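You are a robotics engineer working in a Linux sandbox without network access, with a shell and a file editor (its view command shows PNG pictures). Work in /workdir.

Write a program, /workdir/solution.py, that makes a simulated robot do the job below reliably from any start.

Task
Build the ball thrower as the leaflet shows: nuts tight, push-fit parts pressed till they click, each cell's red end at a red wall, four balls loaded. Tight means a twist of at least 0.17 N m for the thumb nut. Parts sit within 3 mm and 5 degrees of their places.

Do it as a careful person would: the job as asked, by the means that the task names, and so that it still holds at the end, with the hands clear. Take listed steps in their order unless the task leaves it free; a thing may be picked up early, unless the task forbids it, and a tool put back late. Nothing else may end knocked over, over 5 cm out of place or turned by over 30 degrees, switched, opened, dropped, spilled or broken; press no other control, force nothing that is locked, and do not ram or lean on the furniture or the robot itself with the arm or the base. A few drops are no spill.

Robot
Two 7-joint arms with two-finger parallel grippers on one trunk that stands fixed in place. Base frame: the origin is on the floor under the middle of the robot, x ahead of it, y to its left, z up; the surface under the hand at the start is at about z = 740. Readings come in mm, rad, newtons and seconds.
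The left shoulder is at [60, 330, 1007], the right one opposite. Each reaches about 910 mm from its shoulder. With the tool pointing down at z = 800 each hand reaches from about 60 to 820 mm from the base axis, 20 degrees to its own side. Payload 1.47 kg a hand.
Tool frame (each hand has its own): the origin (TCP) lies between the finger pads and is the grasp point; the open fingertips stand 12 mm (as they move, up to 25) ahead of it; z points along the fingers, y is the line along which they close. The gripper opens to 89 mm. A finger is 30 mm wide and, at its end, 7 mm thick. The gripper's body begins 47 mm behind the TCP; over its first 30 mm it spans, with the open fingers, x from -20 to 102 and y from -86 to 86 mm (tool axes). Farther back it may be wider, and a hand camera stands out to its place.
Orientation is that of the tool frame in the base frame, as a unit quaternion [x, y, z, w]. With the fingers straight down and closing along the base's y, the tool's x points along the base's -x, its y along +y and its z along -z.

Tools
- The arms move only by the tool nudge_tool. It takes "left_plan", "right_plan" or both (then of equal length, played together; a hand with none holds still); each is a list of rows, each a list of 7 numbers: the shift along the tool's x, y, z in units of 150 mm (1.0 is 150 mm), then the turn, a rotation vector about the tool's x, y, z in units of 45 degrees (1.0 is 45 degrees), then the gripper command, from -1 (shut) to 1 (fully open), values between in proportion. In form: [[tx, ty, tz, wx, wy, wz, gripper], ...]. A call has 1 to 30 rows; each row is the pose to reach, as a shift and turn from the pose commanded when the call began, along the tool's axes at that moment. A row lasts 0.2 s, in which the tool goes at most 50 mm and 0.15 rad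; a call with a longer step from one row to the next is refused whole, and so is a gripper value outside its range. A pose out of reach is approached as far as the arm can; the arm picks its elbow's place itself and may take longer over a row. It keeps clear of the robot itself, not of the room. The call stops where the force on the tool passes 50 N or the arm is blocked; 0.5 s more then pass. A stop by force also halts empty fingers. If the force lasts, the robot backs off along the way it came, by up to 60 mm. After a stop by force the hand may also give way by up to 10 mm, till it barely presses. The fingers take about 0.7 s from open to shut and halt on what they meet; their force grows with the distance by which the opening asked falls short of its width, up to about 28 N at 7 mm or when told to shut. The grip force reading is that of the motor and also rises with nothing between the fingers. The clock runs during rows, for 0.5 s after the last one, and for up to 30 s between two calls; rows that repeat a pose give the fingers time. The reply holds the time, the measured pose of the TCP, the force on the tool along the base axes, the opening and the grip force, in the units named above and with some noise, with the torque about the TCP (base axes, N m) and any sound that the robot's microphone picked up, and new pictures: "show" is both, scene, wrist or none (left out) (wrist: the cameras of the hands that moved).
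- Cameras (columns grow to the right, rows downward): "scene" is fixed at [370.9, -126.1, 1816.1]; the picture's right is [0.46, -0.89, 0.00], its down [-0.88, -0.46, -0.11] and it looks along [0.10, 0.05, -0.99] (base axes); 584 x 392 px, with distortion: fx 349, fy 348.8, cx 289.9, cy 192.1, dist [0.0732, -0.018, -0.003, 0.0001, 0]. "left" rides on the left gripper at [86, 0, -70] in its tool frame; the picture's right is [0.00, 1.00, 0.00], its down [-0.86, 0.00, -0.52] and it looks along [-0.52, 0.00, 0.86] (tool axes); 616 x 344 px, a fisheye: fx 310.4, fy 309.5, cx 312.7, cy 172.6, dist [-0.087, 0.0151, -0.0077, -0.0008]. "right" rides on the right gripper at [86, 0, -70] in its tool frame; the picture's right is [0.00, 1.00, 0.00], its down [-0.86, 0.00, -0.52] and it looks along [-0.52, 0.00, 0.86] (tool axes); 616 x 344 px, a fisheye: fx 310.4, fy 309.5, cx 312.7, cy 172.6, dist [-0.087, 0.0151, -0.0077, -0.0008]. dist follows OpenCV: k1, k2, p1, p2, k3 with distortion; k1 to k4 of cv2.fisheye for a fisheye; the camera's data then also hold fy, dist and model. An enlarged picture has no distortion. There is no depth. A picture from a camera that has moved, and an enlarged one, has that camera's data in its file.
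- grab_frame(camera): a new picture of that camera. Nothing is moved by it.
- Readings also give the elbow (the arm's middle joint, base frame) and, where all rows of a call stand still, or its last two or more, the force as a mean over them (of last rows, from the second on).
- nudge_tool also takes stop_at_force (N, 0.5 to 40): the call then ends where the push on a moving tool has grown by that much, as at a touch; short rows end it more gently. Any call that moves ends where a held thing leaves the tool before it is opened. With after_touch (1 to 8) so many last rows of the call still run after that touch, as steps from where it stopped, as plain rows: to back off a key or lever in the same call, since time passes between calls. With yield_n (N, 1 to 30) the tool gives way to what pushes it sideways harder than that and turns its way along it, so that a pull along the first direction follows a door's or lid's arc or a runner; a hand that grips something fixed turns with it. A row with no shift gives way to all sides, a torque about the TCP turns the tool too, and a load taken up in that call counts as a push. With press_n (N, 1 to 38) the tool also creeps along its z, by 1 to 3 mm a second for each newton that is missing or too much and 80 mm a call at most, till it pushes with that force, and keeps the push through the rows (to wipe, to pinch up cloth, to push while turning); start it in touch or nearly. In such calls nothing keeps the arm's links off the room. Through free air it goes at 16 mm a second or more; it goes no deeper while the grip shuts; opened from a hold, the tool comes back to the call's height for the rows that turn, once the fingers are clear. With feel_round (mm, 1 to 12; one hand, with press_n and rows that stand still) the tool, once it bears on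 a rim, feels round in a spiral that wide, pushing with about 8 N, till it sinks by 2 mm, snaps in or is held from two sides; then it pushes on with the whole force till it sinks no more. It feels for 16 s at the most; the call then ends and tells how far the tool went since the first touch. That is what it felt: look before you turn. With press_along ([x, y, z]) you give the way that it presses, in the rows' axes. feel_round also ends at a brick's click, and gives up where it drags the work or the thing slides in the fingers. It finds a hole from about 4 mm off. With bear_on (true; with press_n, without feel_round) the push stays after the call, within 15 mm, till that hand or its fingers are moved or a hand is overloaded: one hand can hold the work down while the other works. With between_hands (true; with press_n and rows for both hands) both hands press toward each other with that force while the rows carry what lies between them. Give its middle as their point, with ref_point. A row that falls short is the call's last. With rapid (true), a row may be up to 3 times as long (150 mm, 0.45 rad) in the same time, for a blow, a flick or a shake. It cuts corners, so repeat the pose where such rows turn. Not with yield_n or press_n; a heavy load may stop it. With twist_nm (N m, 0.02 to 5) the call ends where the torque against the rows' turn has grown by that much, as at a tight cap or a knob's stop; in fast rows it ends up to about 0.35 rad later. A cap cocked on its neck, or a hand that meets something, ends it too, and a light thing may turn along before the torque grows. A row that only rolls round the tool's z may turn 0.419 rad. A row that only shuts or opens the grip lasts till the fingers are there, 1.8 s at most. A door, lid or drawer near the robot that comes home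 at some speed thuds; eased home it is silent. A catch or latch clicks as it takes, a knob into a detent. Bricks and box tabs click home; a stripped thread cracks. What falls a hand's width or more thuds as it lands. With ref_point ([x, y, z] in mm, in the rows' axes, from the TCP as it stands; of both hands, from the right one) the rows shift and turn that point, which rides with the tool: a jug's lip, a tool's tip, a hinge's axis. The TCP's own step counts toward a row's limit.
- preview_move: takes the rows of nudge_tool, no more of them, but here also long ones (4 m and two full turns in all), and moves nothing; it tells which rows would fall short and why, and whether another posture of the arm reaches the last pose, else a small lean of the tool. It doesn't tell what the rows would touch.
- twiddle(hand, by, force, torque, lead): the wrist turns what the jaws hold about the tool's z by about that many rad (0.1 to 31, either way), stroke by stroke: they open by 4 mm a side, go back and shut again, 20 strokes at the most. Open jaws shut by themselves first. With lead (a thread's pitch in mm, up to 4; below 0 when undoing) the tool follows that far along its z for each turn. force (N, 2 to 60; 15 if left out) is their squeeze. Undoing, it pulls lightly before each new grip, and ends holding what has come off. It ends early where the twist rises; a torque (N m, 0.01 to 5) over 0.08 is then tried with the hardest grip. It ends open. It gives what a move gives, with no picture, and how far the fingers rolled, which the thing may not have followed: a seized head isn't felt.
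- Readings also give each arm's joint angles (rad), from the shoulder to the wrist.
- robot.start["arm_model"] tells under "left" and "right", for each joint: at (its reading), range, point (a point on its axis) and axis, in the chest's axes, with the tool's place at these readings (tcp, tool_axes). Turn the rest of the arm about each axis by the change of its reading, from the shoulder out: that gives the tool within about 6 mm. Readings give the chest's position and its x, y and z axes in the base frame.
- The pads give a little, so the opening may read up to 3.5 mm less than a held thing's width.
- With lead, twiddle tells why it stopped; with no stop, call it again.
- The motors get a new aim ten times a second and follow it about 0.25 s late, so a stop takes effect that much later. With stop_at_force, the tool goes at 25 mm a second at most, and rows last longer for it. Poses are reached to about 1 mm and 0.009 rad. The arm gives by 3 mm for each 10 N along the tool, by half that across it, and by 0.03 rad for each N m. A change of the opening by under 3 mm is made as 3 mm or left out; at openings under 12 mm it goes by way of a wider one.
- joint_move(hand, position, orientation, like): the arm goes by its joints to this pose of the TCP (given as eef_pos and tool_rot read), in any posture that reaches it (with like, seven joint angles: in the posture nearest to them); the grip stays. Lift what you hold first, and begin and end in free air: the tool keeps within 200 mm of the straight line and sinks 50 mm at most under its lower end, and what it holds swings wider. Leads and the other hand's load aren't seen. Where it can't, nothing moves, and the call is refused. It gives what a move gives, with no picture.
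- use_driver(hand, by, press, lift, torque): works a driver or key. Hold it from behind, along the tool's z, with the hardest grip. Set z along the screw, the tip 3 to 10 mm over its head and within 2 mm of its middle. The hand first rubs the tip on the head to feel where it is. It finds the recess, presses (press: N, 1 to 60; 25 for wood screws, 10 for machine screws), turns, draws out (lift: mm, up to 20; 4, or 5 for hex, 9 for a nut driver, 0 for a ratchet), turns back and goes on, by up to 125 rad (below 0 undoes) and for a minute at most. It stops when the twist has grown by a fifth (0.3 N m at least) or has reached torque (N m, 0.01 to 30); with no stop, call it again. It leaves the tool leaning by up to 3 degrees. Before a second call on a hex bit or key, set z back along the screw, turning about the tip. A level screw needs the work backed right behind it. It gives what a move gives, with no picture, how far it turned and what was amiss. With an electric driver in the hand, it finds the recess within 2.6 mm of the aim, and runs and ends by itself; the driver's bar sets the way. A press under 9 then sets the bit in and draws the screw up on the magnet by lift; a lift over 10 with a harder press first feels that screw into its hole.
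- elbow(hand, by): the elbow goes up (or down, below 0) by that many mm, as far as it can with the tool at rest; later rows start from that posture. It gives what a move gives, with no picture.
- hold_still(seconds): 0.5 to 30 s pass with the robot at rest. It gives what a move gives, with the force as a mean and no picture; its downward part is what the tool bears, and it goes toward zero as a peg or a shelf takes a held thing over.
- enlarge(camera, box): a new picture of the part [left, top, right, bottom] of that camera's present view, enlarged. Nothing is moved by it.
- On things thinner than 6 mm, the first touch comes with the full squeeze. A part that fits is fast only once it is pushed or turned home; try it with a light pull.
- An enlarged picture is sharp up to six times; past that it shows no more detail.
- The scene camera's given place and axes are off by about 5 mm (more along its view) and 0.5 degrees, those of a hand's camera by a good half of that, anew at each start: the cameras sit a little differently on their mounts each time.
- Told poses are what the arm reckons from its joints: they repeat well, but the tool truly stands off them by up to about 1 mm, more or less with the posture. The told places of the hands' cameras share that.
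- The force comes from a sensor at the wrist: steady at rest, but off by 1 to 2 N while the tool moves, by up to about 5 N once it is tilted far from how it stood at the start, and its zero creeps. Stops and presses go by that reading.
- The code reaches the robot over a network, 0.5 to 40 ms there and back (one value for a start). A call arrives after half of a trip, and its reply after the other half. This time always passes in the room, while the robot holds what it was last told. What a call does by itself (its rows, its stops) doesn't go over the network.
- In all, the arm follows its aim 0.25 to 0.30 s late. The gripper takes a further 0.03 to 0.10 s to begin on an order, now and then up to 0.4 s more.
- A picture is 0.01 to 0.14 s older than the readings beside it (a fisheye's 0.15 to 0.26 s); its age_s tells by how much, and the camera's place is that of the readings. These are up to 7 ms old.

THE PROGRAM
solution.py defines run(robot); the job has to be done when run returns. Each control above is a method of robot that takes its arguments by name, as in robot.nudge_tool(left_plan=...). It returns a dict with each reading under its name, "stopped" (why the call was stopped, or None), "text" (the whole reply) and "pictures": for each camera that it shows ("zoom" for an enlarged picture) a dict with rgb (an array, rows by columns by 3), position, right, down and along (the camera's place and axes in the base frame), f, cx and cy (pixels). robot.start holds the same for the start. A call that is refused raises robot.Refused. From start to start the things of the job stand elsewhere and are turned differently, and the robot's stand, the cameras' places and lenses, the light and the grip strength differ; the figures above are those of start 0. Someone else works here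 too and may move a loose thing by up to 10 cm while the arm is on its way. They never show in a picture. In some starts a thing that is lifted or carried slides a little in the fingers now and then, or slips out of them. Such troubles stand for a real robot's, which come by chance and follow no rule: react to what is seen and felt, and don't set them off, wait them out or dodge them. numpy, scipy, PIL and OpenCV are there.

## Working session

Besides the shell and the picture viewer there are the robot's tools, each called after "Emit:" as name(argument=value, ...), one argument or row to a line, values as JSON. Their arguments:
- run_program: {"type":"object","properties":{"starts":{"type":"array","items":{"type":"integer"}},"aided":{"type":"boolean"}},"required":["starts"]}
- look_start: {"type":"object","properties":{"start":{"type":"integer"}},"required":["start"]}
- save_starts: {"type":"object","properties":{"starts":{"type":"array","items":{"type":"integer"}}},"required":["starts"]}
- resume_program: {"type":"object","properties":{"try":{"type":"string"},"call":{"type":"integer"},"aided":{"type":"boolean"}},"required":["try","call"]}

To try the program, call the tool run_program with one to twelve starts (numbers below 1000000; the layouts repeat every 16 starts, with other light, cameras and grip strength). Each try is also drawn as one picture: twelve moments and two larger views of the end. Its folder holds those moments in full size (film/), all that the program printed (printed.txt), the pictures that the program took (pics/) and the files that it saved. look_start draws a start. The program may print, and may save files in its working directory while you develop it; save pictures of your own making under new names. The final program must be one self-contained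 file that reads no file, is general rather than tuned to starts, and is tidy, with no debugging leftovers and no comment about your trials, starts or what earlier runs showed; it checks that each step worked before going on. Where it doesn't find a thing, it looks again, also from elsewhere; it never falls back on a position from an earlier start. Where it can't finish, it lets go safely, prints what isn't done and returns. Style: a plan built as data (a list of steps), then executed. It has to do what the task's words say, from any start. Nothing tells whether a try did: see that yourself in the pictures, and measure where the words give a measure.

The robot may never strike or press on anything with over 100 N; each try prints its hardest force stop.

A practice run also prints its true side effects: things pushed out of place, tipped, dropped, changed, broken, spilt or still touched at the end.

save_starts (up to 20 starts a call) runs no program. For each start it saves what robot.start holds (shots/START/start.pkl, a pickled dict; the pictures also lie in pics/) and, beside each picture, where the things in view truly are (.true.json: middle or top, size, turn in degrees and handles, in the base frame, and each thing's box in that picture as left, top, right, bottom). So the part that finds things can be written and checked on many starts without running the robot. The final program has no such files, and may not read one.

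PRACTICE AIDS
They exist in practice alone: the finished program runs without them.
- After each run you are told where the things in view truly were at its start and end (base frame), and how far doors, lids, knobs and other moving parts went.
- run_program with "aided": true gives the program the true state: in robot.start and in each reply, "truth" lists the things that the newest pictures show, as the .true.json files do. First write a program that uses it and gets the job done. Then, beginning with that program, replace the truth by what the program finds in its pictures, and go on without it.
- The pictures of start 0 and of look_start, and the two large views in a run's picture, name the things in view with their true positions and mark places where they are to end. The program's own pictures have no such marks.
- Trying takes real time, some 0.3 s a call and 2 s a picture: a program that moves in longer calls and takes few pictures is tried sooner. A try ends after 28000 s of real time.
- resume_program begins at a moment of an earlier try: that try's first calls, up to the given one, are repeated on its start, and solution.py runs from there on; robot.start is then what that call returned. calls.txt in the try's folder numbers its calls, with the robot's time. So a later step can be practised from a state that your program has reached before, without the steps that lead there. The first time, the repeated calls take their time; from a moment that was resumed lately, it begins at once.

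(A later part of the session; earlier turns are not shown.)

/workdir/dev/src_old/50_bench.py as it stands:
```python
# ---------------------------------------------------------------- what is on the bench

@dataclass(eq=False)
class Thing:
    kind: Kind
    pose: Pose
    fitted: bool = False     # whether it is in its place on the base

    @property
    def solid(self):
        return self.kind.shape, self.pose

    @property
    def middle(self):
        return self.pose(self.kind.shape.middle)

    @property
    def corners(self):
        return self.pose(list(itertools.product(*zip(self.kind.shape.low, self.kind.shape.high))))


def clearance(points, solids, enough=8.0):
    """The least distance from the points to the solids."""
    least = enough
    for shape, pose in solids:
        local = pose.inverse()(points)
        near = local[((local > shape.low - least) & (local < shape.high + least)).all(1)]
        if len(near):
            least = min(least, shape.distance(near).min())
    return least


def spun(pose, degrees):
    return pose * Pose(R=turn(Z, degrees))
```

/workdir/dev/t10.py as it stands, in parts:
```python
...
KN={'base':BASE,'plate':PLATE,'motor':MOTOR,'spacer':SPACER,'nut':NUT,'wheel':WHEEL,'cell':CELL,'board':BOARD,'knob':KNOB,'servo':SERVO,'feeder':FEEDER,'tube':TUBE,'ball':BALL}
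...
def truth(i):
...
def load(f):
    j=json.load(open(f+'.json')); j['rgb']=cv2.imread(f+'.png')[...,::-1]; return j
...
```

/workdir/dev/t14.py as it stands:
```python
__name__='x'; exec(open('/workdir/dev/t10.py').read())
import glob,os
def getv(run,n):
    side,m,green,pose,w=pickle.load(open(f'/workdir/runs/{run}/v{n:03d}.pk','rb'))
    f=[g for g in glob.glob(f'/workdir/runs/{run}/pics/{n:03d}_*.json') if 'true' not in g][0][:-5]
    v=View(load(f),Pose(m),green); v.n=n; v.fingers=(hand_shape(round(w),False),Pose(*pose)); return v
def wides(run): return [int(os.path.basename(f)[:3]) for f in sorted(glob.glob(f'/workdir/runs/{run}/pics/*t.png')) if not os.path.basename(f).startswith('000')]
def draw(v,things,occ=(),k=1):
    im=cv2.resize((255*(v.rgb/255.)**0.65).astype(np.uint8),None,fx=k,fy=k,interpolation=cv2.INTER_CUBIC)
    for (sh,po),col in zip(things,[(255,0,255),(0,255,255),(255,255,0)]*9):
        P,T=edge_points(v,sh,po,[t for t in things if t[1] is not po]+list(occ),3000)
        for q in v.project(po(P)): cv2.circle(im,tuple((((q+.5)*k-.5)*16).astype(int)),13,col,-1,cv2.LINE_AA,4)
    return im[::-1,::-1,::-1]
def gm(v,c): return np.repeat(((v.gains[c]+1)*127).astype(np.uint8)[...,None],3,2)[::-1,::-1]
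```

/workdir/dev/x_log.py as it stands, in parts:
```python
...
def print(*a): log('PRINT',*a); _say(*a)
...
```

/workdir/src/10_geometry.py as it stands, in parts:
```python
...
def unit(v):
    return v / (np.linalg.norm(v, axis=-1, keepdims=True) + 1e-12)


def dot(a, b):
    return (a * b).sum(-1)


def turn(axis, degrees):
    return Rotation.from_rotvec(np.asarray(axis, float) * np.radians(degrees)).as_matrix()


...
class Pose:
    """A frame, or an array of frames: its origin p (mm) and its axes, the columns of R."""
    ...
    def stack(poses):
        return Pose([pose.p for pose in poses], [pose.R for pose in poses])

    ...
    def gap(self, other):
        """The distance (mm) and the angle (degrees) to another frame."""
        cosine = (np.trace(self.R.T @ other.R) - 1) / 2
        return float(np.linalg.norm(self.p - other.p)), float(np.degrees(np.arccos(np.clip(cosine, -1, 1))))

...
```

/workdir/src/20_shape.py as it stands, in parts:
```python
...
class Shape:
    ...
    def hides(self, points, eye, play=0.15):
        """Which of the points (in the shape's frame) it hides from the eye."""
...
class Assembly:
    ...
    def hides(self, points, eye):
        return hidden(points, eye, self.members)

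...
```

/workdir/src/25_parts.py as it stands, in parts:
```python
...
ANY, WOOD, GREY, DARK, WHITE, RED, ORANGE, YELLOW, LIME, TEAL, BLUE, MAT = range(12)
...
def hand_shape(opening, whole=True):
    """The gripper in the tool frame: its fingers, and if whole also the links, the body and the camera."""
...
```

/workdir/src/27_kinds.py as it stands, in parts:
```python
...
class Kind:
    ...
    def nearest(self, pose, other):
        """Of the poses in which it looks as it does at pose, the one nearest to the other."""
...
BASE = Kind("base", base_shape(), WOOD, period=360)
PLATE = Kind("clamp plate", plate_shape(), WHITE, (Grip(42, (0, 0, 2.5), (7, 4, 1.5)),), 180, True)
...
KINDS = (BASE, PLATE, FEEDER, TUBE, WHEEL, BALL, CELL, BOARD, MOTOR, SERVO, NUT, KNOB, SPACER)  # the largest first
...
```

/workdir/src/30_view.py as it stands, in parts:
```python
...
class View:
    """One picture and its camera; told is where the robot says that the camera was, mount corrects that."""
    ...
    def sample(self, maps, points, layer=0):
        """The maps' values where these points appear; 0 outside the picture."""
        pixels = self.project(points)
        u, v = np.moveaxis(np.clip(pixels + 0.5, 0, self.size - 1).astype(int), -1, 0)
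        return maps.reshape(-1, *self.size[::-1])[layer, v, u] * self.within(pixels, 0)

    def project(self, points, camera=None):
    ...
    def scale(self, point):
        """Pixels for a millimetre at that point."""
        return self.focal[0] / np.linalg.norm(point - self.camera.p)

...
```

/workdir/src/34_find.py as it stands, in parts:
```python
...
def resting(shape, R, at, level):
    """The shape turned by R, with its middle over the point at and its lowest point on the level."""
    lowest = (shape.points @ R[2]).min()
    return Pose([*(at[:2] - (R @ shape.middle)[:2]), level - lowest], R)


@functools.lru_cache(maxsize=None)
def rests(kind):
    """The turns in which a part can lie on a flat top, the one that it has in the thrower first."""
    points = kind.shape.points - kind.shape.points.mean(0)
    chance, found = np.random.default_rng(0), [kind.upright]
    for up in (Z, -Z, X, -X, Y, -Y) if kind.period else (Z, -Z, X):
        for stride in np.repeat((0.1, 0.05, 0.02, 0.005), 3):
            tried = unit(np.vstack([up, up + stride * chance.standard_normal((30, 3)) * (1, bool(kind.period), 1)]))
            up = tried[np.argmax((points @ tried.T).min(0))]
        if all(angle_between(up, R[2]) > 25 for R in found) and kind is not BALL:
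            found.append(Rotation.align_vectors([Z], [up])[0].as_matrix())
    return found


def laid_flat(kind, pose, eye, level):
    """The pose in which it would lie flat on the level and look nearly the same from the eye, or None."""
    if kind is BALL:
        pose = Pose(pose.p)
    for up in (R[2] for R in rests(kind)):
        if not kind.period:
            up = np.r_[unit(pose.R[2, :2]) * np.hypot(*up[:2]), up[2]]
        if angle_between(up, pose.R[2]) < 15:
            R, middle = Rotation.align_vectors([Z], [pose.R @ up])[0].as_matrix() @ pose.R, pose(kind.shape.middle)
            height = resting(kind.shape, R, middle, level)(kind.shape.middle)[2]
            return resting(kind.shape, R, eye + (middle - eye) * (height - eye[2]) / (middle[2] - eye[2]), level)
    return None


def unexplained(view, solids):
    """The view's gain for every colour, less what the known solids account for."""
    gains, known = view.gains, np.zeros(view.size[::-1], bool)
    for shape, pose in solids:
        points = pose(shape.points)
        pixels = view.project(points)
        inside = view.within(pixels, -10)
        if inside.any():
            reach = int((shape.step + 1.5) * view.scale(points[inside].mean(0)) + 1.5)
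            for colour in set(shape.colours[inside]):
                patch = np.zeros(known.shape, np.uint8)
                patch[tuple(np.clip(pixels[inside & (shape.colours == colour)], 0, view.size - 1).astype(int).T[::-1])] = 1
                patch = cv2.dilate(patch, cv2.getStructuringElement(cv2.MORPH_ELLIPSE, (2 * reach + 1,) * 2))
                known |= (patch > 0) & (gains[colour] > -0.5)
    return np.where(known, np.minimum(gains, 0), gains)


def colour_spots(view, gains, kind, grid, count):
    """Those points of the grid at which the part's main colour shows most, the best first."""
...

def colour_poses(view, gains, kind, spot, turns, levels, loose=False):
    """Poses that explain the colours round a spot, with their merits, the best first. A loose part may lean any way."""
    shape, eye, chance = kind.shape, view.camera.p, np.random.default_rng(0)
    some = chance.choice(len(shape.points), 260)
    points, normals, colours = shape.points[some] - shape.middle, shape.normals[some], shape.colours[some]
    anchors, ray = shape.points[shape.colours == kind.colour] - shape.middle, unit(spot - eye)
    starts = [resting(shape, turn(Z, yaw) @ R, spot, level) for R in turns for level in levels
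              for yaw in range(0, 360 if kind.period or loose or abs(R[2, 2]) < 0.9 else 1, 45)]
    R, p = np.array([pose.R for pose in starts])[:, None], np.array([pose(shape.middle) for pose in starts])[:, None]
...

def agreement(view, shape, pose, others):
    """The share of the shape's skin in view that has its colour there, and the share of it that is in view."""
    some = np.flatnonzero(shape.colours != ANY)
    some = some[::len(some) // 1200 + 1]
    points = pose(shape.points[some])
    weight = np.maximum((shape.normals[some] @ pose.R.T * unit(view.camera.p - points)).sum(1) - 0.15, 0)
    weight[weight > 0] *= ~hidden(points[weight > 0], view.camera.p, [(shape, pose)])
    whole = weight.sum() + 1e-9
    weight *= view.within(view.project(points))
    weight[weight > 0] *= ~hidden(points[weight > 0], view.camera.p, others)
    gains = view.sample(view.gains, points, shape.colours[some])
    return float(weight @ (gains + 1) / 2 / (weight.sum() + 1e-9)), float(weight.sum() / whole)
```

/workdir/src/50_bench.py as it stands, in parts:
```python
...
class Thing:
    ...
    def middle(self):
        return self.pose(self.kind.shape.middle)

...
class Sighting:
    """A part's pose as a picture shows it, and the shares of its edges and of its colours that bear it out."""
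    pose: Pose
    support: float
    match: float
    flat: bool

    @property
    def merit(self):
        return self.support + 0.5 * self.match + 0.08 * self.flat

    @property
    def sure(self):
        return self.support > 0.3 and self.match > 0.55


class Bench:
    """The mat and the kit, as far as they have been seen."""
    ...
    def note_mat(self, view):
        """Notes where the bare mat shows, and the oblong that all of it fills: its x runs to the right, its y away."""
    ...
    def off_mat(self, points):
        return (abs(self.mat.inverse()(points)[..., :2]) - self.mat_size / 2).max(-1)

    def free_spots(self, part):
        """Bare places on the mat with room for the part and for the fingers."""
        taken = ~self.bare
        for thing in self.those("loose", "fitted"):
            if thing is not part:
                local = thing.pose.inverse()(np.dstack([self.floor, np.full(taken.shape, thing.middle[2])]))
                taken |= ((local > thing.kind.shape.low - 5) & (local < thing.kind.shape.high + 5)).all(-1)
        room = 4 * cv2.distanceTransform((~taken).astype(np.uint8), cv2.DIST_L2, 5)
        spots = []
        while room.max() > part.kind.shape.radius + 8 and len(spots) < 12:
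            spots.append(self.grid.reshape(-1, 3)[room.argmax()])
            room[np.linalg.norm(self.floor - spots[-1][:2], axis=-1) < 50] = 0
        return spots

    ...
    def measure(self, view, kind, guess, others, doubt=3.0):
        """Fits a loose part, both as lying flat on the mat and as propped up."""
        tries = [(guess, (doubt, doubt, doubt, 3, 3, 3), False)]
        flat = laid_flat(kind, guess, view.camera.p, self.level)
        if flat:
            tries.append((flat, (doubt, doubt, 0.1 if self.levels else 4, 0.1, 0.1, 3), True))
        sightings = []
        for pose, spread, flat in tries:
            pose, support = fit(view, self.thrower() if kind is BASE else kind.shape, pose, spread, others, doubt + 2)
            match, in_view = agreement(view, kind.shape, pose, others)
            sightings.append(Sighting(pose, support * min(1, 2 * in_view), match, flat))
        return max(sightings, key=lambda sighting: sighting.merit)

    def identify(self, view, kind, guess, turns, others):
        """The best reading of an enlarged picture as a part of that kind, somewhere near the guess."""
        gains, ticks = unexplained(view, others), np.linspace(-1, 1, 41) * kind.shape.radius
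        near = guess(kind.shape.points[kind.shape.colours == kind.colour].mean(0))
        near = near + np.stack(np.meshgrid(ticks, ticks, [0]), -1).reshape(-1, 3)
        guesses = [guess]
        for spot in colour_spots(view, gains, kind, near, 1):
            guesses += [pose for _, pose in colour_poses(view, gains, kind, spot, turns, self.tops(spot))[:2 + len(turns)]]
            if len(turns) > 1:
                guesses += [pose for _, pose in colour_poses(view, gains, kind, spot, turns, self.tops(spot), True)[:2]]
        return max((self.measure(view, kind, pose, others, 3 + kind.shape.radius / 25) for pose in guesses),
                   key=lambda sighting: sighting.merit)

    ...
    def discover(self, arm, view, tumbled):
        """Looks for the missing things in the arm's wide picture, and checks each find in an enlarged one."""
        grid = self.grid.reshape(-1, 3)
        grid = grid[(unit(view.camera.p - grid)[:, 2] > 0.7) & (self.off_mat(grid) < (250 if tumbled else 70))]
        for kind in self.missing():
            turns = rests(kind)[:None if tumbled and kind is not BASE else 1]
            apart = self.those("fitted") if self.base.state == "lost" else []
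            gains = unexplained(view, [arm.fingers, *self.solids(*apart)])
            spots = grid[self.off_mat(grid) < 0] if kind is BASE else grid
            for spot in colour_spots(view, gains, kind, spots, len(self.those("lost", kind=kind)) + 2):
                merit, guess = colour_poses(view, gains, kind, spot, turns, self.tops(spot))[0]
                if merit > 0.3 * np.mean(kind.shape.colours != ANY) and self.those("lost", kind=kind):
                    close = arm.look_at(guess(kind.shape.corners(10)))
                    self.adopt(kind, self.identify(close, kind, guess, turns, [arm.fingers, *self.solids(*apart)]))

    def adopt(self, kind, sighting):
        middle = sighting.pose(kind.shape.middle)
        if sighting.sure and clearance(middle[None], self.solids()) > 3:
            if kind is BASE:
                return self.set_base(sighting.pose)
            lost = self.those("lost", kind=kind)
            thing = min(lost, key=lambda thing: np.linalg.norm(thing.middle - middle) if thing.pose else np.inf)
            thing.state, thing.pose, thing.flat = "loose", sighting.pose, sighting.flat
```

View /tmp/o.png

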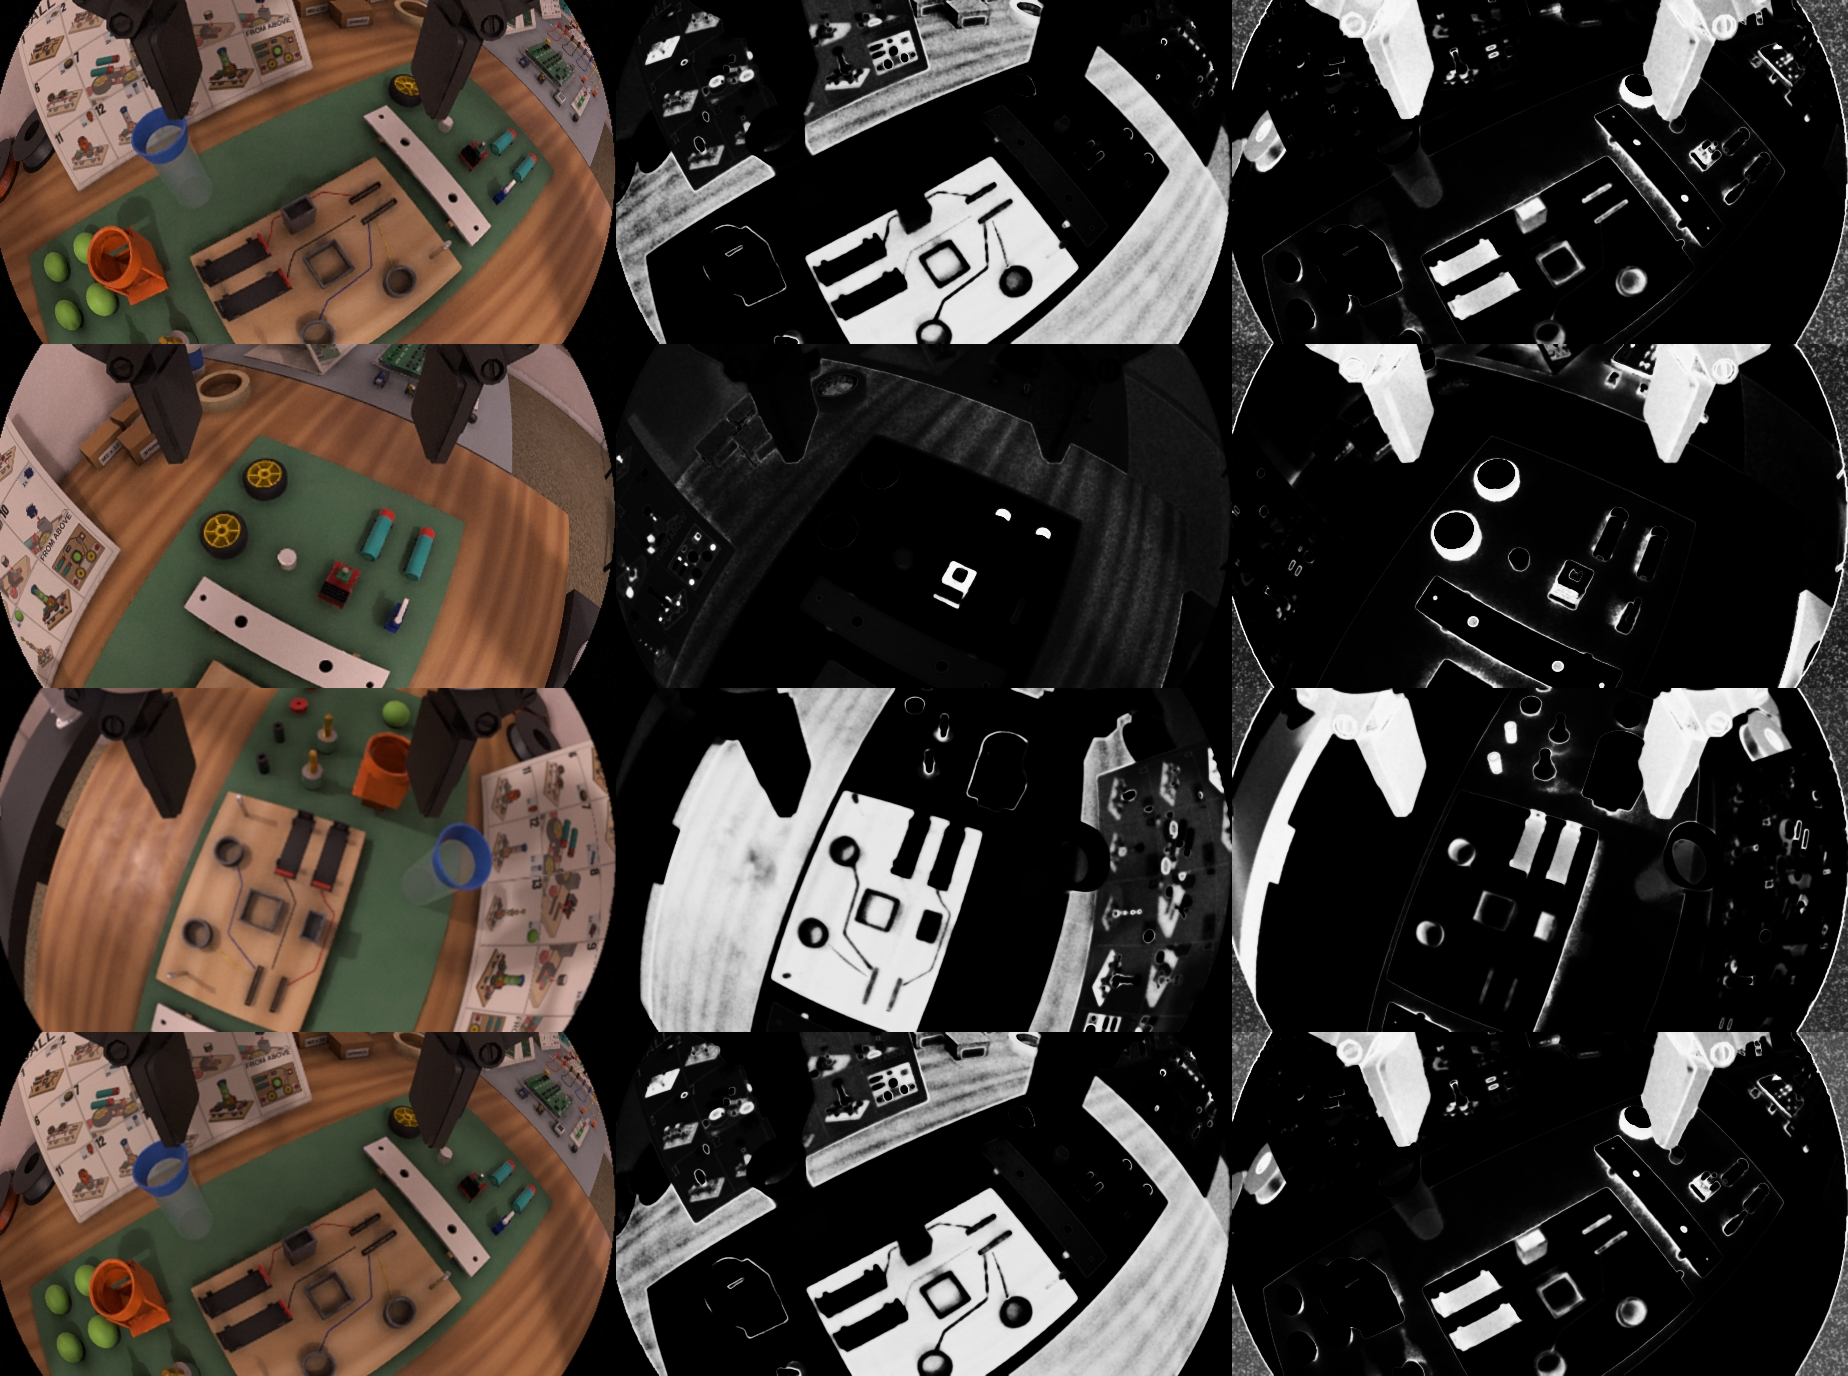

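```bash
cd /workdir && python3 - <<'E'
def sub(f,a,b,n=1):
    s=open(f).read(); assert a in s,(f,a); open(f,'w').write(s.replace(a,b,n))
f='src/34_find.py'
s=open(f).read(); a=s.index('def colour_poses('); b=s.index('def agreement(')
s=s[:a]+'''@functools.lru_cache(maxsize=None)
def aspects(kind):
    """Some of a part's skin about its middle, directions all round, and how much of each bit shows from each."""
    shape, k = kind.shape, np.arange(160) + 0.5
    up, round_about = 1 - 2 * k / len(k), k * np.pi * (3 - 5 ** 0.5)
    ways = np.stack([np.sqrt(1 - up ** 2) * np.cos(round_about), np.sqrt(1 - up ** 2) * np.sin(round_about), up], 1)
    some = np.random.default_rng(0).choice(len(shape.points), 1500 if kind is BASE else 600)
    points, normals = shape.points[some], shape.normals[some]
    shown = np.array([np.maximum(normals @ way, 0) * ~shape.hides(points + 0.3 * normals, 2000 * way) for way in ways])
    kept = shown[up > 0.5 if kind is BASE else up > -1].max(0) > 0.3
    return points[kept] - shape.middle, shape.colours[some][kept], ways, shown[:, kept] / shown.sum(1).mean()


def colour_poses(view, gains, kind, spot, turns, levels, loose=False):
    """Poses that explain the colours round a spot, the best first, each with how well its colours show (-1 to 1).

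    A loose part may lean any way and lie at any height.
    """
    shape, eye, chance = kind.shape, view.camera.p, np.random.default_rng(0)
    points, colours, ways, shown = aspects(kind)
    anchors, ray = points[colours == kind.colour], unit(spot - eye)
    starts = [resting(shape, turn(Z, yaw) @ R, spot, level) for R in turns for level in levels
              for yaw in range(0, 360 if kind.period or loose or abs(R[2, 2]) < 0.9 else 1, 45)]
    R, p = np.array([pose.R for pose in starts])[:, None], np.array([pose(shape.middle) for pose in starts])[:, None]
    for stride, children in ((1, 80), (0.7, 30), (0.5, 30), (0.3, 30), (0.2, 30), (0.1, 30), (0.05, 30)):
        dice = chance.standard_normal((len(R), children, 7)) * stride
        dice[:, 0] = 0
        twist = dice[..., :3] * (0.35 * loose, 0.35 * loose, 0.3)
        R = Rotation.from_rotvec(twist.reshape(-1, 3)).as_matrix().reshape(*twist.shape, 3) @ R
        if stride == 1:
            anchor = (R @ anchors[chance.integers(len(anchors), size=R.shape[:2])][..., None])[..., 0]
            p = eye + ray * ((p + anchor - eye)[..., 2:] / ray[2]) - anchor
        p = p + 0.3 * min(shape.radius, 80) * dice[..., 3:6] * (stride < 1, stride < 1, 0) + 15 * loose * dice[..., 6:] * ray
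        weight = shown[(np.einsum("abij,abi->abj", R, eye - p) @ ways.T).argmax(-1)]
        total = dot(weight, view.sample(gains, p[:, :, None] + points @ np.swapaxes(R, -1, -2), colours))
        merit = total * (np.linalg.norm(spot - eye) / np.linalg.norm(p - eye, axis=-1)) ** 2
        share = total / (weight @ np.where(colours == ANY, 0.15, 1))
        best = merit.argmax(1)
        merit, share, R, p = (each[np.arange(len(best)), best] for each in (merit, share, R, p))
        order = np.argsort(-merit)[:max(8, len(merit) * 2 // 3)]
        share, R, p = share[order], R[order, None], p[order, None]
    found = []
    for value, R, p in zip(share, R[:, 0], p[:, 0]):
        pose = Pose(p - R @ shape.middle, R)
        if all(np.any(np.greater(kind.nearest(other, pose).gap(pose), (5, 15))) for _, other in found):
            found.append((value, pose))
    return found


'''+s[b:]
open(f,'w').write(s)
f='src/50_bench.py'
sub(f,'''    def free_spots(''','''    def fresh_gains(self, view, solids):
        """The view's gains for what is not known yet; wood counts only within the mat, for the table is wooden too."""
        corners = np.array([(-1, -1), (1, -1), (1, 1), (-1, 1), (-1, -1)]) * self.mat_size / 2
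        rim = np.vstack([np.linspace([*a, 0], [*b, 0], 40) for a, b in zip(corners, corners[1:])])
        within = cv2.fillPoly(np.zeros(view.size[::-1], np.uint8), [view.project(self.mat(rim)).astype(np.int32)], 1)
        gains = unexplained(view, solids)
        gains[WOOD][within == 0] = -0.5
        return gains

    def free_spots(''')
sub(f,'gains, ticks = unexplained(view, others)','gains, ticks = self.fresh_gains(view, others)')
sub(f,'gains = unexplained(view, [arm.fingers','gains = self.fresh_gains(view, [arm.fingers')
E
cat > dev/t15.py <<'E'
exec(open('/workdir/dev/t14.py').read())
import collections
R=collections.defaultdict(lambda:dict(good=[],turned=[],false=[],miss=0))
for s in [int(a) for a in sys.argv[1:]]:
    run=f'020_start{s}'; tr=truth(s); b=Bench(); b.levels=[748.]
    vs=[getv(run,n) for n in wides(run)]
    for v in vs[:3]: b.note_mat(v)
    for v in vs[2:8]:
        grid=b.grid.reshape(-1,3); grid=grid[(unit(v.camera.p-grid)[:,2]>0.7)&(b.off_mat(grid)<70)]; known=[v.fingers]
        for kind in KINDS:
            g=b.fresh_gains(v,known); mine=[q for k,q in tr if k is kind]; hit=set()
            for spot in colour_spots(v,g,kind,grid[b.off_mat(grid)<0] if kind is BASE else grid,len(mine)+1):
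                m,p=colour_poses(v,g,kind,spot,rests(kind)[:1],[748.])[0]
                e,i=min(((lambda r:(np.linalg.norm(r(kind.shape.middle)-p(kind.shape.middle)),r.gap(p)[1]))(kind.nearest(q,p)),i) for i,q in enumerate(mine))
                key='false' if e[0]>(22 if kind is PLATE else 12) else 'good' if e[1]<12 else 'turned'
                R[kind.name][key].append(m)
                if key!='false': hit.add(i)
            for i,q in enumerate(mine):
                if i not in hit and unit(v.camera.p-q(kind.shape.middle))[2]>0.76 and agreement(v,kind.shape,q,[v.fingers]+[(k.shape,r) for k,r in tr if r is not q])[1]>0.9: R[kind.name]['miss']+=1
            known+=[(kind.shape,q) for q in mine]
for k,r in R.items(): print(k,'miss',r['miss'],*[f"| {key} {len(r[key])} {np.percentile(r[key],[0,20,50,100]) if r[key] else ''}" for key in('good','turned','false')])
E
time python3 dev/t15.py 0 1 4 5 7 9 12 13 96 64
```

```text
Traceback (most recent call last):
  File "/workdir/dev/t15.py", line 6, in <module>
    vs=[getv(run,n) for n in wides(run)]
        ~~~~^^^^^^^
  File "<string>", line 4, in getv
FileNotFoundError: [Errno 2] No such file or directory: '/workdir/runs/020_start0/v052.pk'

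real	0m0.627s
user	0m0.690s
sys	0m0.076s
```

```bash
cd /workdir && ls runs/020_start0 | grep '^v' | tr '\n' ' '; echo; ls runs/020_start0/pics | grep png | tr '\n' ' '; sed -n 45,56p runs/020_start0/calls.txt | cut -c1-150
```

```text
v002.pk v004.pk v006.pk v007.pk v008.pk v009.pk v010.pk v011.pk v012.pk v013.pk v014.pk v015.pk v016.pk v017.pk v018.pk v019.pk v020.pk v021.pk v022.pk v023.pk v024.pk v027.pk v028.pk v029.pk v030.pk v031.pk v032.pk v033.pk v034.pk v035.pk v036.pk v039.pk v040.pk v041.pk v042.pk v043.pk v044.pk v045.pk v047.pk v048.pk v049.pk v050.pk v051.pk v053.pk v054.pk v055.pk v056.pk v057.pk v058.pk v059.pk v063.pk v064.pk v065.pk v066.pk v070.pk v072.pk v073.pk v077.pk v078.pk 
000_left.png 000_right.png 000_scene.png 002_left.png 004_right.png 007_right.png 008_zoom.png 009_zoom.png 010_zoom.png 011_zoom.png 012_zoom.png 013_zoom.png 014_zoom.png 015_zoom.png 016_zoom.png 017_zoom.png 018_zoom.png 019_zoom.png 021_zoom.png 022_zoom.png 023_zoom.png 024_zoom.png 025_zoom.png 026_zoom.png 030_left.png 031_zoom.png 032_zoom.png 033_zoom.png 034_zoom.png 035_zoom.png 036_zoom.png 037_zoom.png 038_zoom.png 039_zoom.png 043_right.png 044_zoom.png 045_zoom.png 046_zoom.png 047_zoom.png 048_zoom.png 049_zoom.png 052_right.png 053_zoom.png 054_zoom.png 055_zoom.png 057_zoom.png 059_right.png 060_zoom.png 061_zoom.png 062_zoom.png 064_zoom.png 065_zoom.png 066_zoom.png 071_left.png 072_zoom.png 073_zoom.png 074_zoom.png 079_right.png 082_right.png 083_zoom.png 089_left.png 090_zoom.png 45 30.4 s enlarge
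46 33.5 s nudge_tool
47 33.5 s grab_frame
48 33.6 s enlarge
49 34.6 s enlarge
50 35.5 s enlarge
51 35.8 s enlarge
52 39.0 s nudge_tool
53 39.0 s grab_frame
54 39.2 s enlarge
55 40.1 s enlarge
56 41.0 s enlarge
```

```bash
cd /workdir && python3 - <<'E'
s=open('dev/t14.py').read()
a=s.index('def getv'); b=s.index('def draw')
s=s[:a]+'''@functools.lru_cache(None)
def picmap(run):
    num=lambda f:int(''.join(c for c in os.path.basename(f).split('_')[0] if c.isdigit()))
    vs=sorted(num(f) for f in glob.glob(f'/workdir/runs/{run}/v*.pk')); ps=sorted((f[:-4] for f in glob.glob(f'/workdir/runs/{run}/pics/*.png') if num(f)>0),key=num)
    if len(vs)!=len(ps): print('picture count differs',len(vs),len(ps))
    return dict(zip(vs,ps))
def getv(run,n):
    side,m,green,pose,w=pickle.load(open(f'/workdir/runs/{run}/v{n:03d}.pk','rb'))[:5]
    v=View(load(picmap(run)[n]),Pose(m),green); v.n=n; v.fingers=(hand_shape(round(w),False),Pose(*pose)); return v
def wides(run): return [n for n,f in picmap(run).items() if not f.endswith('zoom')]
'''+s[b:]
open('dev/t14.py','w').write(s)
E
time python3 dev/t15.py 0 1 4 5 7 9 12 13 96 64
```

```text
base miss 0 | good 49 [0.03 0.18 0.52 0.65] | turned 3 [0.03 0.04 0.06 0.1 ] | false 13 [0.02 0.03 0.04 0.22]
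clamp plate miss 0 | good 66 [0.06 0.61 0.67 0.78] | turned 0  | false 31 [0.41 0.56 0.65 0.76]
feeder miss 1 | good 2 [0.75 0.78 0.83 0.9 ] | turned 43 [0.73 0.83 0.89 0.93] | false 3 [0.74 0.76 0.81 0.86]
tube miss 0 | good 29 [0.49 0.74 0.86 0.96] | turned 0  | false 26 [-0.61 -0.03  0.    0.23]
flywheel miss 0 | good 35 [0.36 0.42 0.49 0.66] | turned 0  | false 44 [-0.81 -0.76 -0.66  0.  ]
ball miss 0 | good 99 [0.03 0.86 0.91 0.94] | turned 0  | false 0 
control board miss 0 | good 34 [0.25 0.49 0.58 0.72] | turned 1 [0.15 0.15 0.15 0.15] | false 43 [-0.19 -0.09 -0.07  0.02]
motor miss 0 | good 53 [0.2  0.6  0.64 0.86] | turned 0  | false 4 [-0.19 -0.14  0.04  0.24]
servo miss 0 | good 42 [0.43 0.53 0.63 0.8 ] | turned 0  | false 0 
knob miss 1 | good 30 [0.26 0.59 0.64 0.79] | turned 0  | false 50 [0.22 0.62 0.71 0.84]
spacer miss 0 | good 52 [0.23 0.45 0.57 0.88] | turned 0  | false 106 [-0.66 -0.29 -0.18  0.3 ]
thumb nut miss 0 | good 44 [0.91 0.93 0.94 0.96] | turned 0  | false 1 [-0.46 -0.46 -0.46 -0.46]
cell miss 0 | good 44 [0.69 0.73 0.76 0.81] | turned 0  | false 0 
real	1m11.763s
user	1m11.267s
sys	0m0.658s
```

```bash
cd /workdir && cat > dev/t16.py <<'E'
exec(open('/workdir/dev/t14.py').read())
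import collections,re
R=collections.defaultdict(lambda:dict(good=[],turned=[],false=[])); ims=[]
only=sys.argv[1].split(',')
for s in [int(a) for a in sys.argv[2:]]:
    run=f'020_start{s}'; tr=truth(s); b=Bench(); b.levels=[748.]; W=wides(run)
    for n in W[:3]: b.note_mat(getv(run,n))
    for f in sorted(glob.glob(f'/workdir/runs/{run}/o*.jpg')):
        n,k=re.match(r'o(\d+)_(\w+)',os.path.basename(f)).groups(); n=int(n); kind=KN[{'flywheel':'wheel'}.get(k,k)]
        if only!=['all'] and k not in only: continue
        v=getv(run,n); ray=v.camera.R[:,2]; h=kind.shape.middle[2]+748; c=v.camera.p+ray*(h-v.camera.p[2])/ray[2]
        known=[v.fingers]+[(kk.shape,q) for kk,q in tr if KINDS.index(kk)<KINDS.index(kind)]
        guess=resting(kind.shape,turn(Z,17)@kind.upright,c,748.)
        t=time.time(); sg=b.identify(v,kind,guess,rests(kind)[:1],known); t=time.time()-t; p=sg.pose
        e=min((lambda r:(np.linalg.norm(r(kind.shape.middle)-p(kind.shape.middle)),r.gap(p)[1]))(kind.nearest(q,p)) for kk,q in tr if kk is kind)
        key='false' if e[0]>10 else 'good' if e[1]<6 else 'turned'
        R[kind.name][key].append((sg.support,sg.match,e[0],t))
        if (key=='good')!=sg.sure and (sg.sure or key!='false') or key=='turned':
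            print(s,n,k,key,np.array(e),round(sg.support,2),round(sg.match,2)); ims.append(cv2.resize(draw(v,[(kind.shape,p)],known),(460,460)))
for k,r in R.items():
    print(k,*[f"| {key} {len(r[key])} sup {np.percentile([x[0] for x in r[key]],[0,50,100])} m {np.percentile([x[1] for x in r[key]],[0,50,100])}"+(f" err {max(x[2] for x in r[key]):.1f} t {r[key][0][3]:.1f}" if key=='good' else '') for key in r if r[key]])
if ims: ims=ims[:12]; ims+=[ims[0]*0]*(-len(ims)%4); cv2.imwrite('/tmp/o.png',np.vstack([np.hstack(ims[i:i+4]) for i in range(0,len(ims),4)]))
E
time python3 dev/t16.py all 0 1 4 5 7 9 12 13 96 64
```

```text
1 28 ball good [1.09 0.  ] 0.21 0.95
5 27 ball good [1.11 0.  ] 0.08 0.95
7 30 ball good [0.78 0.  ] 0.19 0.95
64 66 base turned [  3.72 179.83] 0.3 0.54
base | good 66 sup [0.35 0.55 0.64] m [0.76 0.83 0.86] err 2.8 t 1.6 | turned 1 sup [0.3 0.3 0.3] m [0.54 0.54 0.54] | false 18 sup [0.01 0.07 0.14] m [0.01 0.1  0.33]
clamp plate | good 2 sup [0.88 0.9  0.92] m [0.85 0.86 0.86] err 1.0 t 0.4 | false 20 sup [0.   0.   0.09] m [0. 0. 0.]
feeder | false 10 sup [0.   0.   0.01] m [0. 0. 0.]
tube | good 1 sup [0.68 0.68 0.68] m [0.75 0.75 0.75] err 3.5 t 0.3 | false 9 sup [0. 0. 0.] m [0. 0. 0.]
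ball | good 16 sup [0.08 0.67 0.91] m [0.94 0.96 0.97] err 2.5 t 4.3 | false 24 sup [0. 0. 0.] m [0. 0. 0.]
motor | good 1 sup [0.53 0.53 0.53] m [0.82 0.82 0.82] err 1.5 t 0.3 | false 19 sup [0. 0. 0.] m [0. 0. 0.]
knob | false 76 sup [0.   0.   0.06] m [0. 0. 0.]
spacer | false 83 sup [0.   0.   0.41] m [0.   0.   0.51]
thumb nut | false 20 sup [0. 0. 0.] m [0. 0. 0.]
flywheel | good 1 sup [0.46 0.46 0.46] m [0.79 0.79 0.79] err 2.1 t 0.3 | false 19 sup [0.   0.   0.03] m [0.   0.   0.01]
cell | false 20 sup [0. 0. 0.] m [0. 0. 0.]
servo | false 10 sup [0. 0. 0.] m [0. 0. 0.]
real	6m12.670s
user	6m53.538s
sys	0m5.465s
```

View /tmp/o.png

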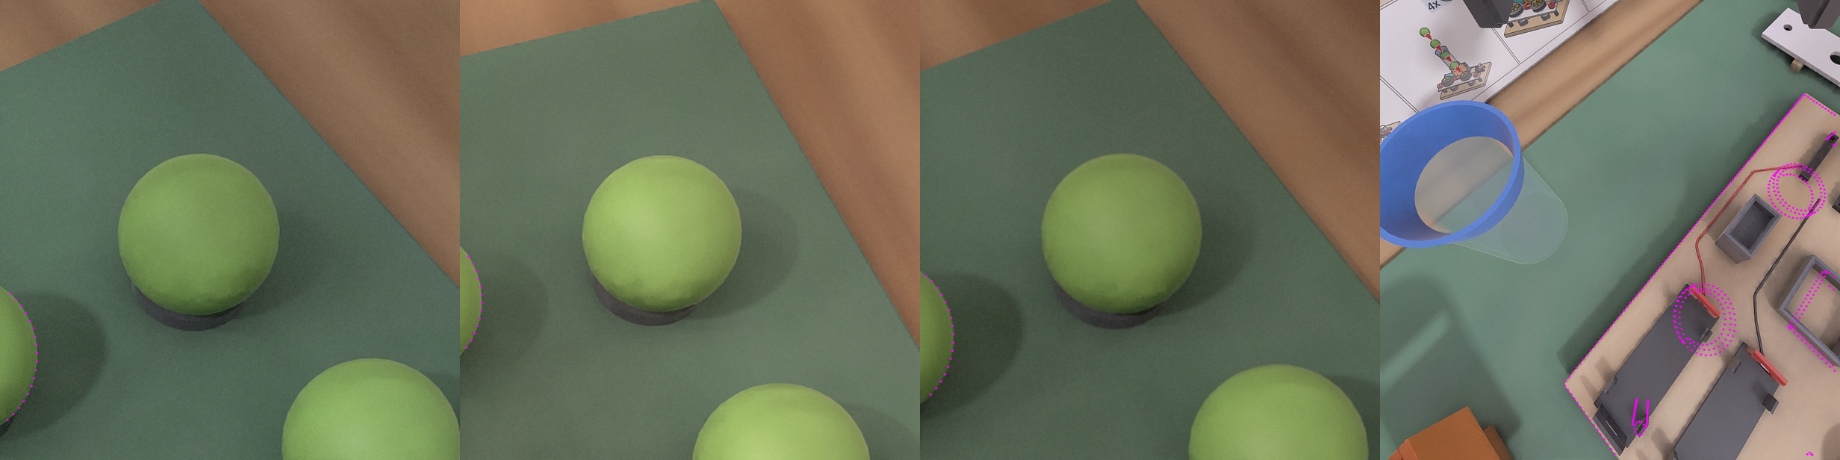

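```bash
cd /workdir && python3 - <<'E'
def sub(f,a,b,n=1):
    s=open(f).read(); assert a in s,(f,a); open(f,'w').write(s.replace(a,b,n))
f='src/34_find.py'
sub(f,'''            reach = int((shape.step + 1.5) * view.scale(points[inside].mean(0)) + 1.5)
''','''            reach = (shape.step + 1.5) * view.scale(points[inside].mean(0)) + 1
''')
sub(f,'''                patch = np.zeros(known.shape, np.uint8)
                patch[tuple(np.clip(pixels[inside & (shape.colours == colour)], 0, view.size - 1).astype(int).T[::-1])] = 1
                patch = cv2.dilate(patch, cv2.getStructuringElement(cv2.MORPH_ELLIPSE, (2 * reach + 1,) * 2))
                known |= (patch > 0) & (gains[colour] > -0.5)
''','''                dots = np.ones(known.shape, np.uint8)
                dots[tuple(np.clip(pixels[inside & (shape.colours == colour)], 0, view.size - 1).astype(int).T[::-1])] = 0
                known |= (cv2.distanceTransform(dots, cv2.DIST_L2, 3) < reach) & (gains[colour] > -0.5)
''')
f='src/50_bench.py'
sub(f,'''    """A part's pose as a picture shows it, and the shares of its edges and of its colours that bear it out."""
    pose: Pose
    support: float
    match: float
    flat: bool
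''','''    """A part's pose as a picture shows it."""
    pose: Pose
    flat: bool
    support: float    # the share of its edges that the picture bears out
    match: float      # the share of its skin that has the right colour
    in_view: float    # the share of its skin that is neither hidden nor outside the picture
''')
sub(f,'''        return self.support > 0.3 and self.match > 0.55''','''        return self.support > 0.3 and self.match > 0.6 and self.in_view > 0.25''')
sub(f,'''            match, in_view = agreement(view, kind.shape, pose, others)
            sightings.append(Sighting(pose, support * min(1, 2 * in_view), match, flat))
''','''            sightings.append(Sighting(pose, flat, support, *agreement(view, kind.shape, pose, others)))
''')
sub(f,"        if sighting.sure and clearance","        if sighting.sure and sighting.in_view > 0.65 and clearance")
sub(f,"        return self.support + 0.5 * self.match + 0.08 * self.flat","        return (self.support + 0.5 * self.match + 0.08 * self.flat) * min(1, 0.3 + self.in_view)")
sub('dev/t16.py',"ray=v.camera.R[:,2];","ray=v.camera.R@np.r_[(v.size/2-v.centre)/v.focal,1];")
sub('dev/t16.py',"        if only!=","        if k in('base','knob','spacer') and n>46: continue\n        if only!=")
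E
(OMP_NUM_THREADS=1 python3 dev/t16.py base,plate,tube,ball,motor,nut,flywheel,cell 0 1 4 5 13 > /tmp/a.txt &  OMP_NUM_THREADS=1 python3 dev/t16.py feeder,servo,knob,spacer 0 1 4 5 7 9 12 13 96 64; wait; cat /tmp/a.txt)
```

```text
4 11 feeder turned [  2.42 100.5 ] 0.35 0.89
5 11 feeder turned [  1.36 100.52] 0.33 0.95
5 18 spacer false [129.1    0.12] 0.33 0.9
9 12 feeder turned [ 2.93 89.66] 0.36 0.97
9 23 spacer false [131.22   5.75] 0.36 0.82
12 12 feeder turned [  1.77 108.42] 0.43 0.88
13 11 feeder turned [  2.1  179.99] 0.36 0.93
64 11 feeder turned [ 1.96 82.37] 0.36 0.93
feeder | good 4 sup [0.5  0.61 0.68] m [0.95 0.96 0.96] err 1.2 t 0.7 | turned 6 sup [0.33 0.36 0.43] m [0.88 0.93 0.97]
knob | good 8 sup [0.45 0.48 0.51] m [0.82 0.84 0.87] err 1.6 t 4.4 | false 64 sup [0.01 0.12 0.23] m [0.   0.78 0.92]
spacer | good 9 sup [0.52 0.63 0.79] m [0.71 0.89 0.94] err 3.0 t 0.3 | false 46 sup [0.04 0.1  0.38] m [0.   0.62 0.91]
servo | good 10 sup [0.5  0.57 0.67] m [0.89 0.92 0.94] err 2.7 t 4.0
1 10 plate false [347.52   7.25] 0.34 0.62
base | good 14 sup [0.45 0.55 0.61] m [0.81 0.83 0.85] err 2.4 t 1.6
clamp plate | good 5 sup [0.66 0.85 0.88] m [0.79 0.86 0.87] err 8.7 t 0.5 | false 4 sup [0.1  0.11 0.34] m [0.62 0.68 0.7 ]
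tube | good 3 sup [0.62 0.73 0.76] m [0.8  0.83 0.83] err 2.3 t 0.3 | false 2 sup [0.07 0.12 0.17] m [0.2  0.35 0.5 ]
ball | good 18 sup [0.71 0.85 0.92] m [0.94 0.95 0.97] err 3.4 t 0.3 | false 2 sup [0.01 0.01 0.02] m [0.01 0.01 0.01]
motor | good 10 sup [0.43 0.51 0.64] m [0.75 0.83 0.89] err 2.5 t 0.3
thumb nut | good 9 sup [0.6  0.72 0.79] m [0.97 0.97 0.98] err 3.4 t 0.2 | false 1 sup [0.04 0.04 0.04] m [0. 0. 0.]
flywheel | good 9 sup [0.44 0.51 0.56] m [0.75 0.78 0.8 ] err 3.7 t 4.0 | false 1 sup [0.02 0.02 0.02] m [0. 0. 0.]
cell | good 10 sup [0.69 0.73 0.76] m [0.93 0.93 0.93] err 3.1 t 4.5
```

```bash
cd /workdir && for s in 32 48 64 80 96 112; do head -1 runs/019_start$s/log.txt | cut -c14-; awk '/^feeder/,/^ball/' runs/019_start$s/log.txt | grep -E "^feeder|^tube|press_n|after (touch|press|feel)|final" | sed -E "s/nudge_tool //; s/pos \[[^]]*\] //; s/M \[[^]]*\] //; s/the (left|right) tool went since the first touch://; s/ off \[ *([-0-9.]+) +([-0-9.]+) +([-0-9.]+) [^]]*\]/ z=\3/; s/final base.*part-seat/final/" | cut -c1-110 | paste -sd' ' | sed -E 's/ +/ /g' | cut -c1-1500; done; grep -h -i thud runs/019*/log.txt | head -5 | cut -c1-200
```

```text
runs/019_start32 V 0
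feeder left cost 4.201013721052511 lean 0.00011459665254114654 after touch: z=2.38 [164.8] {'press_n': 7, 'yield_n': 1.5} F [-0.8 1.2 7.5] w 54.0 g 28.0 | after press: z=2.08 [166.7] {'press_n': 12, 'yield_n': 1.5} F [-1.2 1.4 11.4] w 54.0 g 28.1 | after press: z=2.08 [168.6] {'press_n': 15, 'yield_n': 1.5} F [-1.7 1.7 15.1] w 54.0 g 27.8 | after press: z=1.98 [170.5] {'press_n': 18, 'yield_n': 1.5} F [-0.3 0.1 16.6] w 54.0 g 27.9 | after press: z=1.38 [172.4] {'press_n': 21, 'yield_n': 1.5} F [-2.1 1.9 17.3] w 53.6 g 28.0 | heard: snap after press: z=-4.12 [173.9] {'press_n': 1} F [ 3.6 -3. 1. ] w 53.6 g 26.9 | final [-0.07 0.02 0.5 ] [ 0.2 0.14 -0.1 ] 0.61 tube left cost 5.140001496987592 lean 0.00011459665254114654 after touch: z=2.36 [194.2] {'press_n': 7, 'yield_n': 1.5} F [0. 0. 6.] w 57.6 g 27.8 | after press: z=2.16 [196.1] {'press_n': 12, 'yield_n': 1.5} F [-0.2 0.4 11.3] w 57.6 g 27.8 | after press: z=2.06 [198.0] {'press_n': 15, 'yield_n': 1.5} F [-0.5 0.3 14.4] w 57.6 g 28.0 | after press: z=1.96 [199.9] {'press_n': 18, 'yield_n': 1.5} F [-0.1 0.5 16.9] w 57.6 g 28.3 | after press: z=1.36 [201.8] {'press_n': 21, 'yield_n': 1.5} F [-1.2 2.1 19.4] w 57.6 g 28.6 | heard: snap after press: z=-1.54 [203.3] {'press_n': 1} F [ 2.6 -1.8 1.2] w 57.6 g 27.4 | final [-0.09 0.26 0.83] [ 0. -0.19 0. ] 0.71
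runs/019_start48 V 1
feeder left cost 4.198807703396211 lean 0.00011459665254114654 after touch: z=1.81 [170.3] {'press_n': 22, 'feel_round': 2} F [ 2. -1.8 7.4] w 54.1 g 27.5 | [-1.0, 0.5, -0.4] after feel: z=1.21 [187.1] {'press_n': 22, 'feel_round': 2} F [ 3.5 -1.6 6.6] w 54.1 g 26.3 | [-0.8, 0.5, -0.1] after feel: z=1.21 [188.6] {'press_n': 1} F [ 4.5 -1.1 1.1] w 54.1 g 26.8 | final [-0.1 -0.28 1.84] [ 0.15 0.13 -0.15] 0.65 tube left cost 5.130289255540749 lean 0.00011459665254114654 after touch: z=3.08 [223.5] {'press_n': 22, 'feel_round': 2} F [0.1 0.6 7.2] w 57.6 g 26.6 | [-1.1, -0.4, -0.2] after feel: z=2.68 [240.3] {'press_n': 22, 'feel_round': 2} F [ 0.1 -0.8 7.2] w 57.6 g 27.0 | [-0.4, 1.5, -0.2] after feel: z=2.48 [241.8] {'press_n': 1} F [ 0.4 -0.8 0.9] w 57.6 g 26.8 | final [-0.75 -0.67 3.19] [-0.11 -0.21 -0. ] 0.75
runs/019_start64 V 2
feeder left cost 4.193618100425483 lean 0.00011459665254114654 after touch: z=9.66 [179.1] {'press_n': 1} F [ 2. -2.4 0.7] w 54.1 g 26.3 | final [-0.09 0.05 0.45] [ 0.21 0.16 -0.16] 0.64 tube left cost 5.12420923125902 lean 0.00011459665254114654 after touch: z=1.83 [206.9] {'press_n': 1} F [ 2.8 -3.4 1.1] w 57.6 g 26.9 | final [ 0.1 -0.39 0.62] [-0.1 -0.56 0. ] 0.72
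runs/019_start80 V 3
feeder left cost 4.190843223466809 lean 0.00011459665254114654 after touch: z=9.34 [168.6] {'press_n': 7, 'yield_n': 1.5} F [-0.9 0.7 5.8] w 54.0 g 27.4 | after press: z=1.94 [170.5] {'press_n': 12, 'yield_n': 1.5} F [-0.5 0.7 10.5] w 54.0 g 27.7 | after press: z=1.84 [172.5] {'press_n': 15, 'yield_n': 1.5} F [-0.2 0.3 14. ] w 54.0 g 28.0 | after press: z=1.74 [174.4] {'press_n': 18, 'yield_n': 1.5} F [-0.2 0.6 18. ] w 54.0 g 27.6 | after press: z=1.14 [176.4] {'press_n': 21, 'yield_n': 1.5} F [-0.7 0.2 18.9] w 54.0 g 27.7 | after press: z=-1.26 [178.3] {'press_n': 24, 'yield_n': 1.5} F [-0.8 0.9 18.6] w 53.5 g 27.5 | heard: snap after press: z=-11.06 [179.9] {'press_n': 1} F [ 3.2 -3. 0.8] w 53.5 g 27.6 | final [0.16 0.2 0.98] [ 0.03 -0.1 -0.05] 0.61 tube left cost 5.115674552343082 lean 0.00011459665254114654 after touch: z=2.14 [200.4] {'press_n': 7, 'yield_n': 1.5} F [-0.8 0.8 7.6] w 57.7 g 27.4 | after press: z=1.94 [202.3] {'press_n': 12, 'yield_n': 1.5} F [-1.3 1.3 12.3] w 57.7 g 27.7 | after press: z=1.74 [204.3] {'press_n': 15, 'yield_n': 1.5} F [-1. 0.5 14.9] w 57.7 g 28.0 | after press: z=1.64 [206.2] {'press_n': 18, 'yield_n': 1.5} F [-0.2 0.1 17.4] w 57.7 g 28.8 | after press: z=1.04 [208.2] {'press_n': 21, 'yield_n': 1.5} F [-2.9 2.1 19. ] w 57.7 g 27.9 | heard: snap after press: z=-1.46 [209.7] {'press_n': 1} F [ 2. -3.6 -0.8] w 57.7 g 27.5 | final [ 0.24 -0.19 0.72] [-0. -0.51 0. ] 0.74
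runs/019_start96 V 4
feeder left cost 4.202800662212679 lean 0.00011459665254114654 after touch: z=8.61 [168.6] {'press_n': 22, 'feel_round': 2} F [ 0.7 -0.5 7. ] w 54.0 g 27.1 | [-0.8, 0.6, -0.4] after feel: z=1.41 [185.4] {'press_n': 22, 'feel_round': 2} F [2.7 0.9 6.6] w 54.0 g 27.7 | [-0.6, -0.6, -0.1] after feel: z=1.01 [187.0] {'press_n': 1} F [ 4.3 -0.8 -0.2] w 54.0 g 27.6 | final [-0.26 -0.24 1.61] [ 0.23 0.18 -0.15] 0.62 tube left cost 5.132000744773033 lean 0.00011459665254114654 after touch: z=3.18 [223.1] {'press_n': 22, 'feel_round': 2} F [0. 0.6 6.4] w 57.6 g 27.8 | [-1.2, -1.3, -0.3] after feel: z=2.68 [239.8] {'press_n': 22, 'feel_round': 2} F [ 0.1 -0.3 7.2] w 57.6 g 27.9 | [-0.2, 1.8, -0.2] after feel: z=2.58 [241.4] {'press_n': 1} F [ 0.4 -0.9 2. ] w 57.6 g 28.0 | final [-0.44 -0.91 3.02] [-0.01 -0.52 -0. ] 0.77
runs/019_start112 V 5
feeder left cost 4.197697254561733 lean 0.00011459665254114654 after touch: z=1.79 [158.6] {'press_n': 1} F [ 3.3 -1.8 0.7] w 53.6 g 27.8 | stops so far: 1, the hardest at 50 N final [-0.2 -0.06 1.85] [0.08 0.06 0.49] 0.68 tube left cost 5.116097083862085 lean 0.00011459665254114654 after touch: z=3.43 [187.5] {'press_n': 1} F [ 2.8 -3.3 1.1] w 57.6 g 27.6 | stops so far: 1, the hardest at 50 N final [-0.07 -0.07 0.81] [-0.04 -0.33 0. ] 0.81
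```

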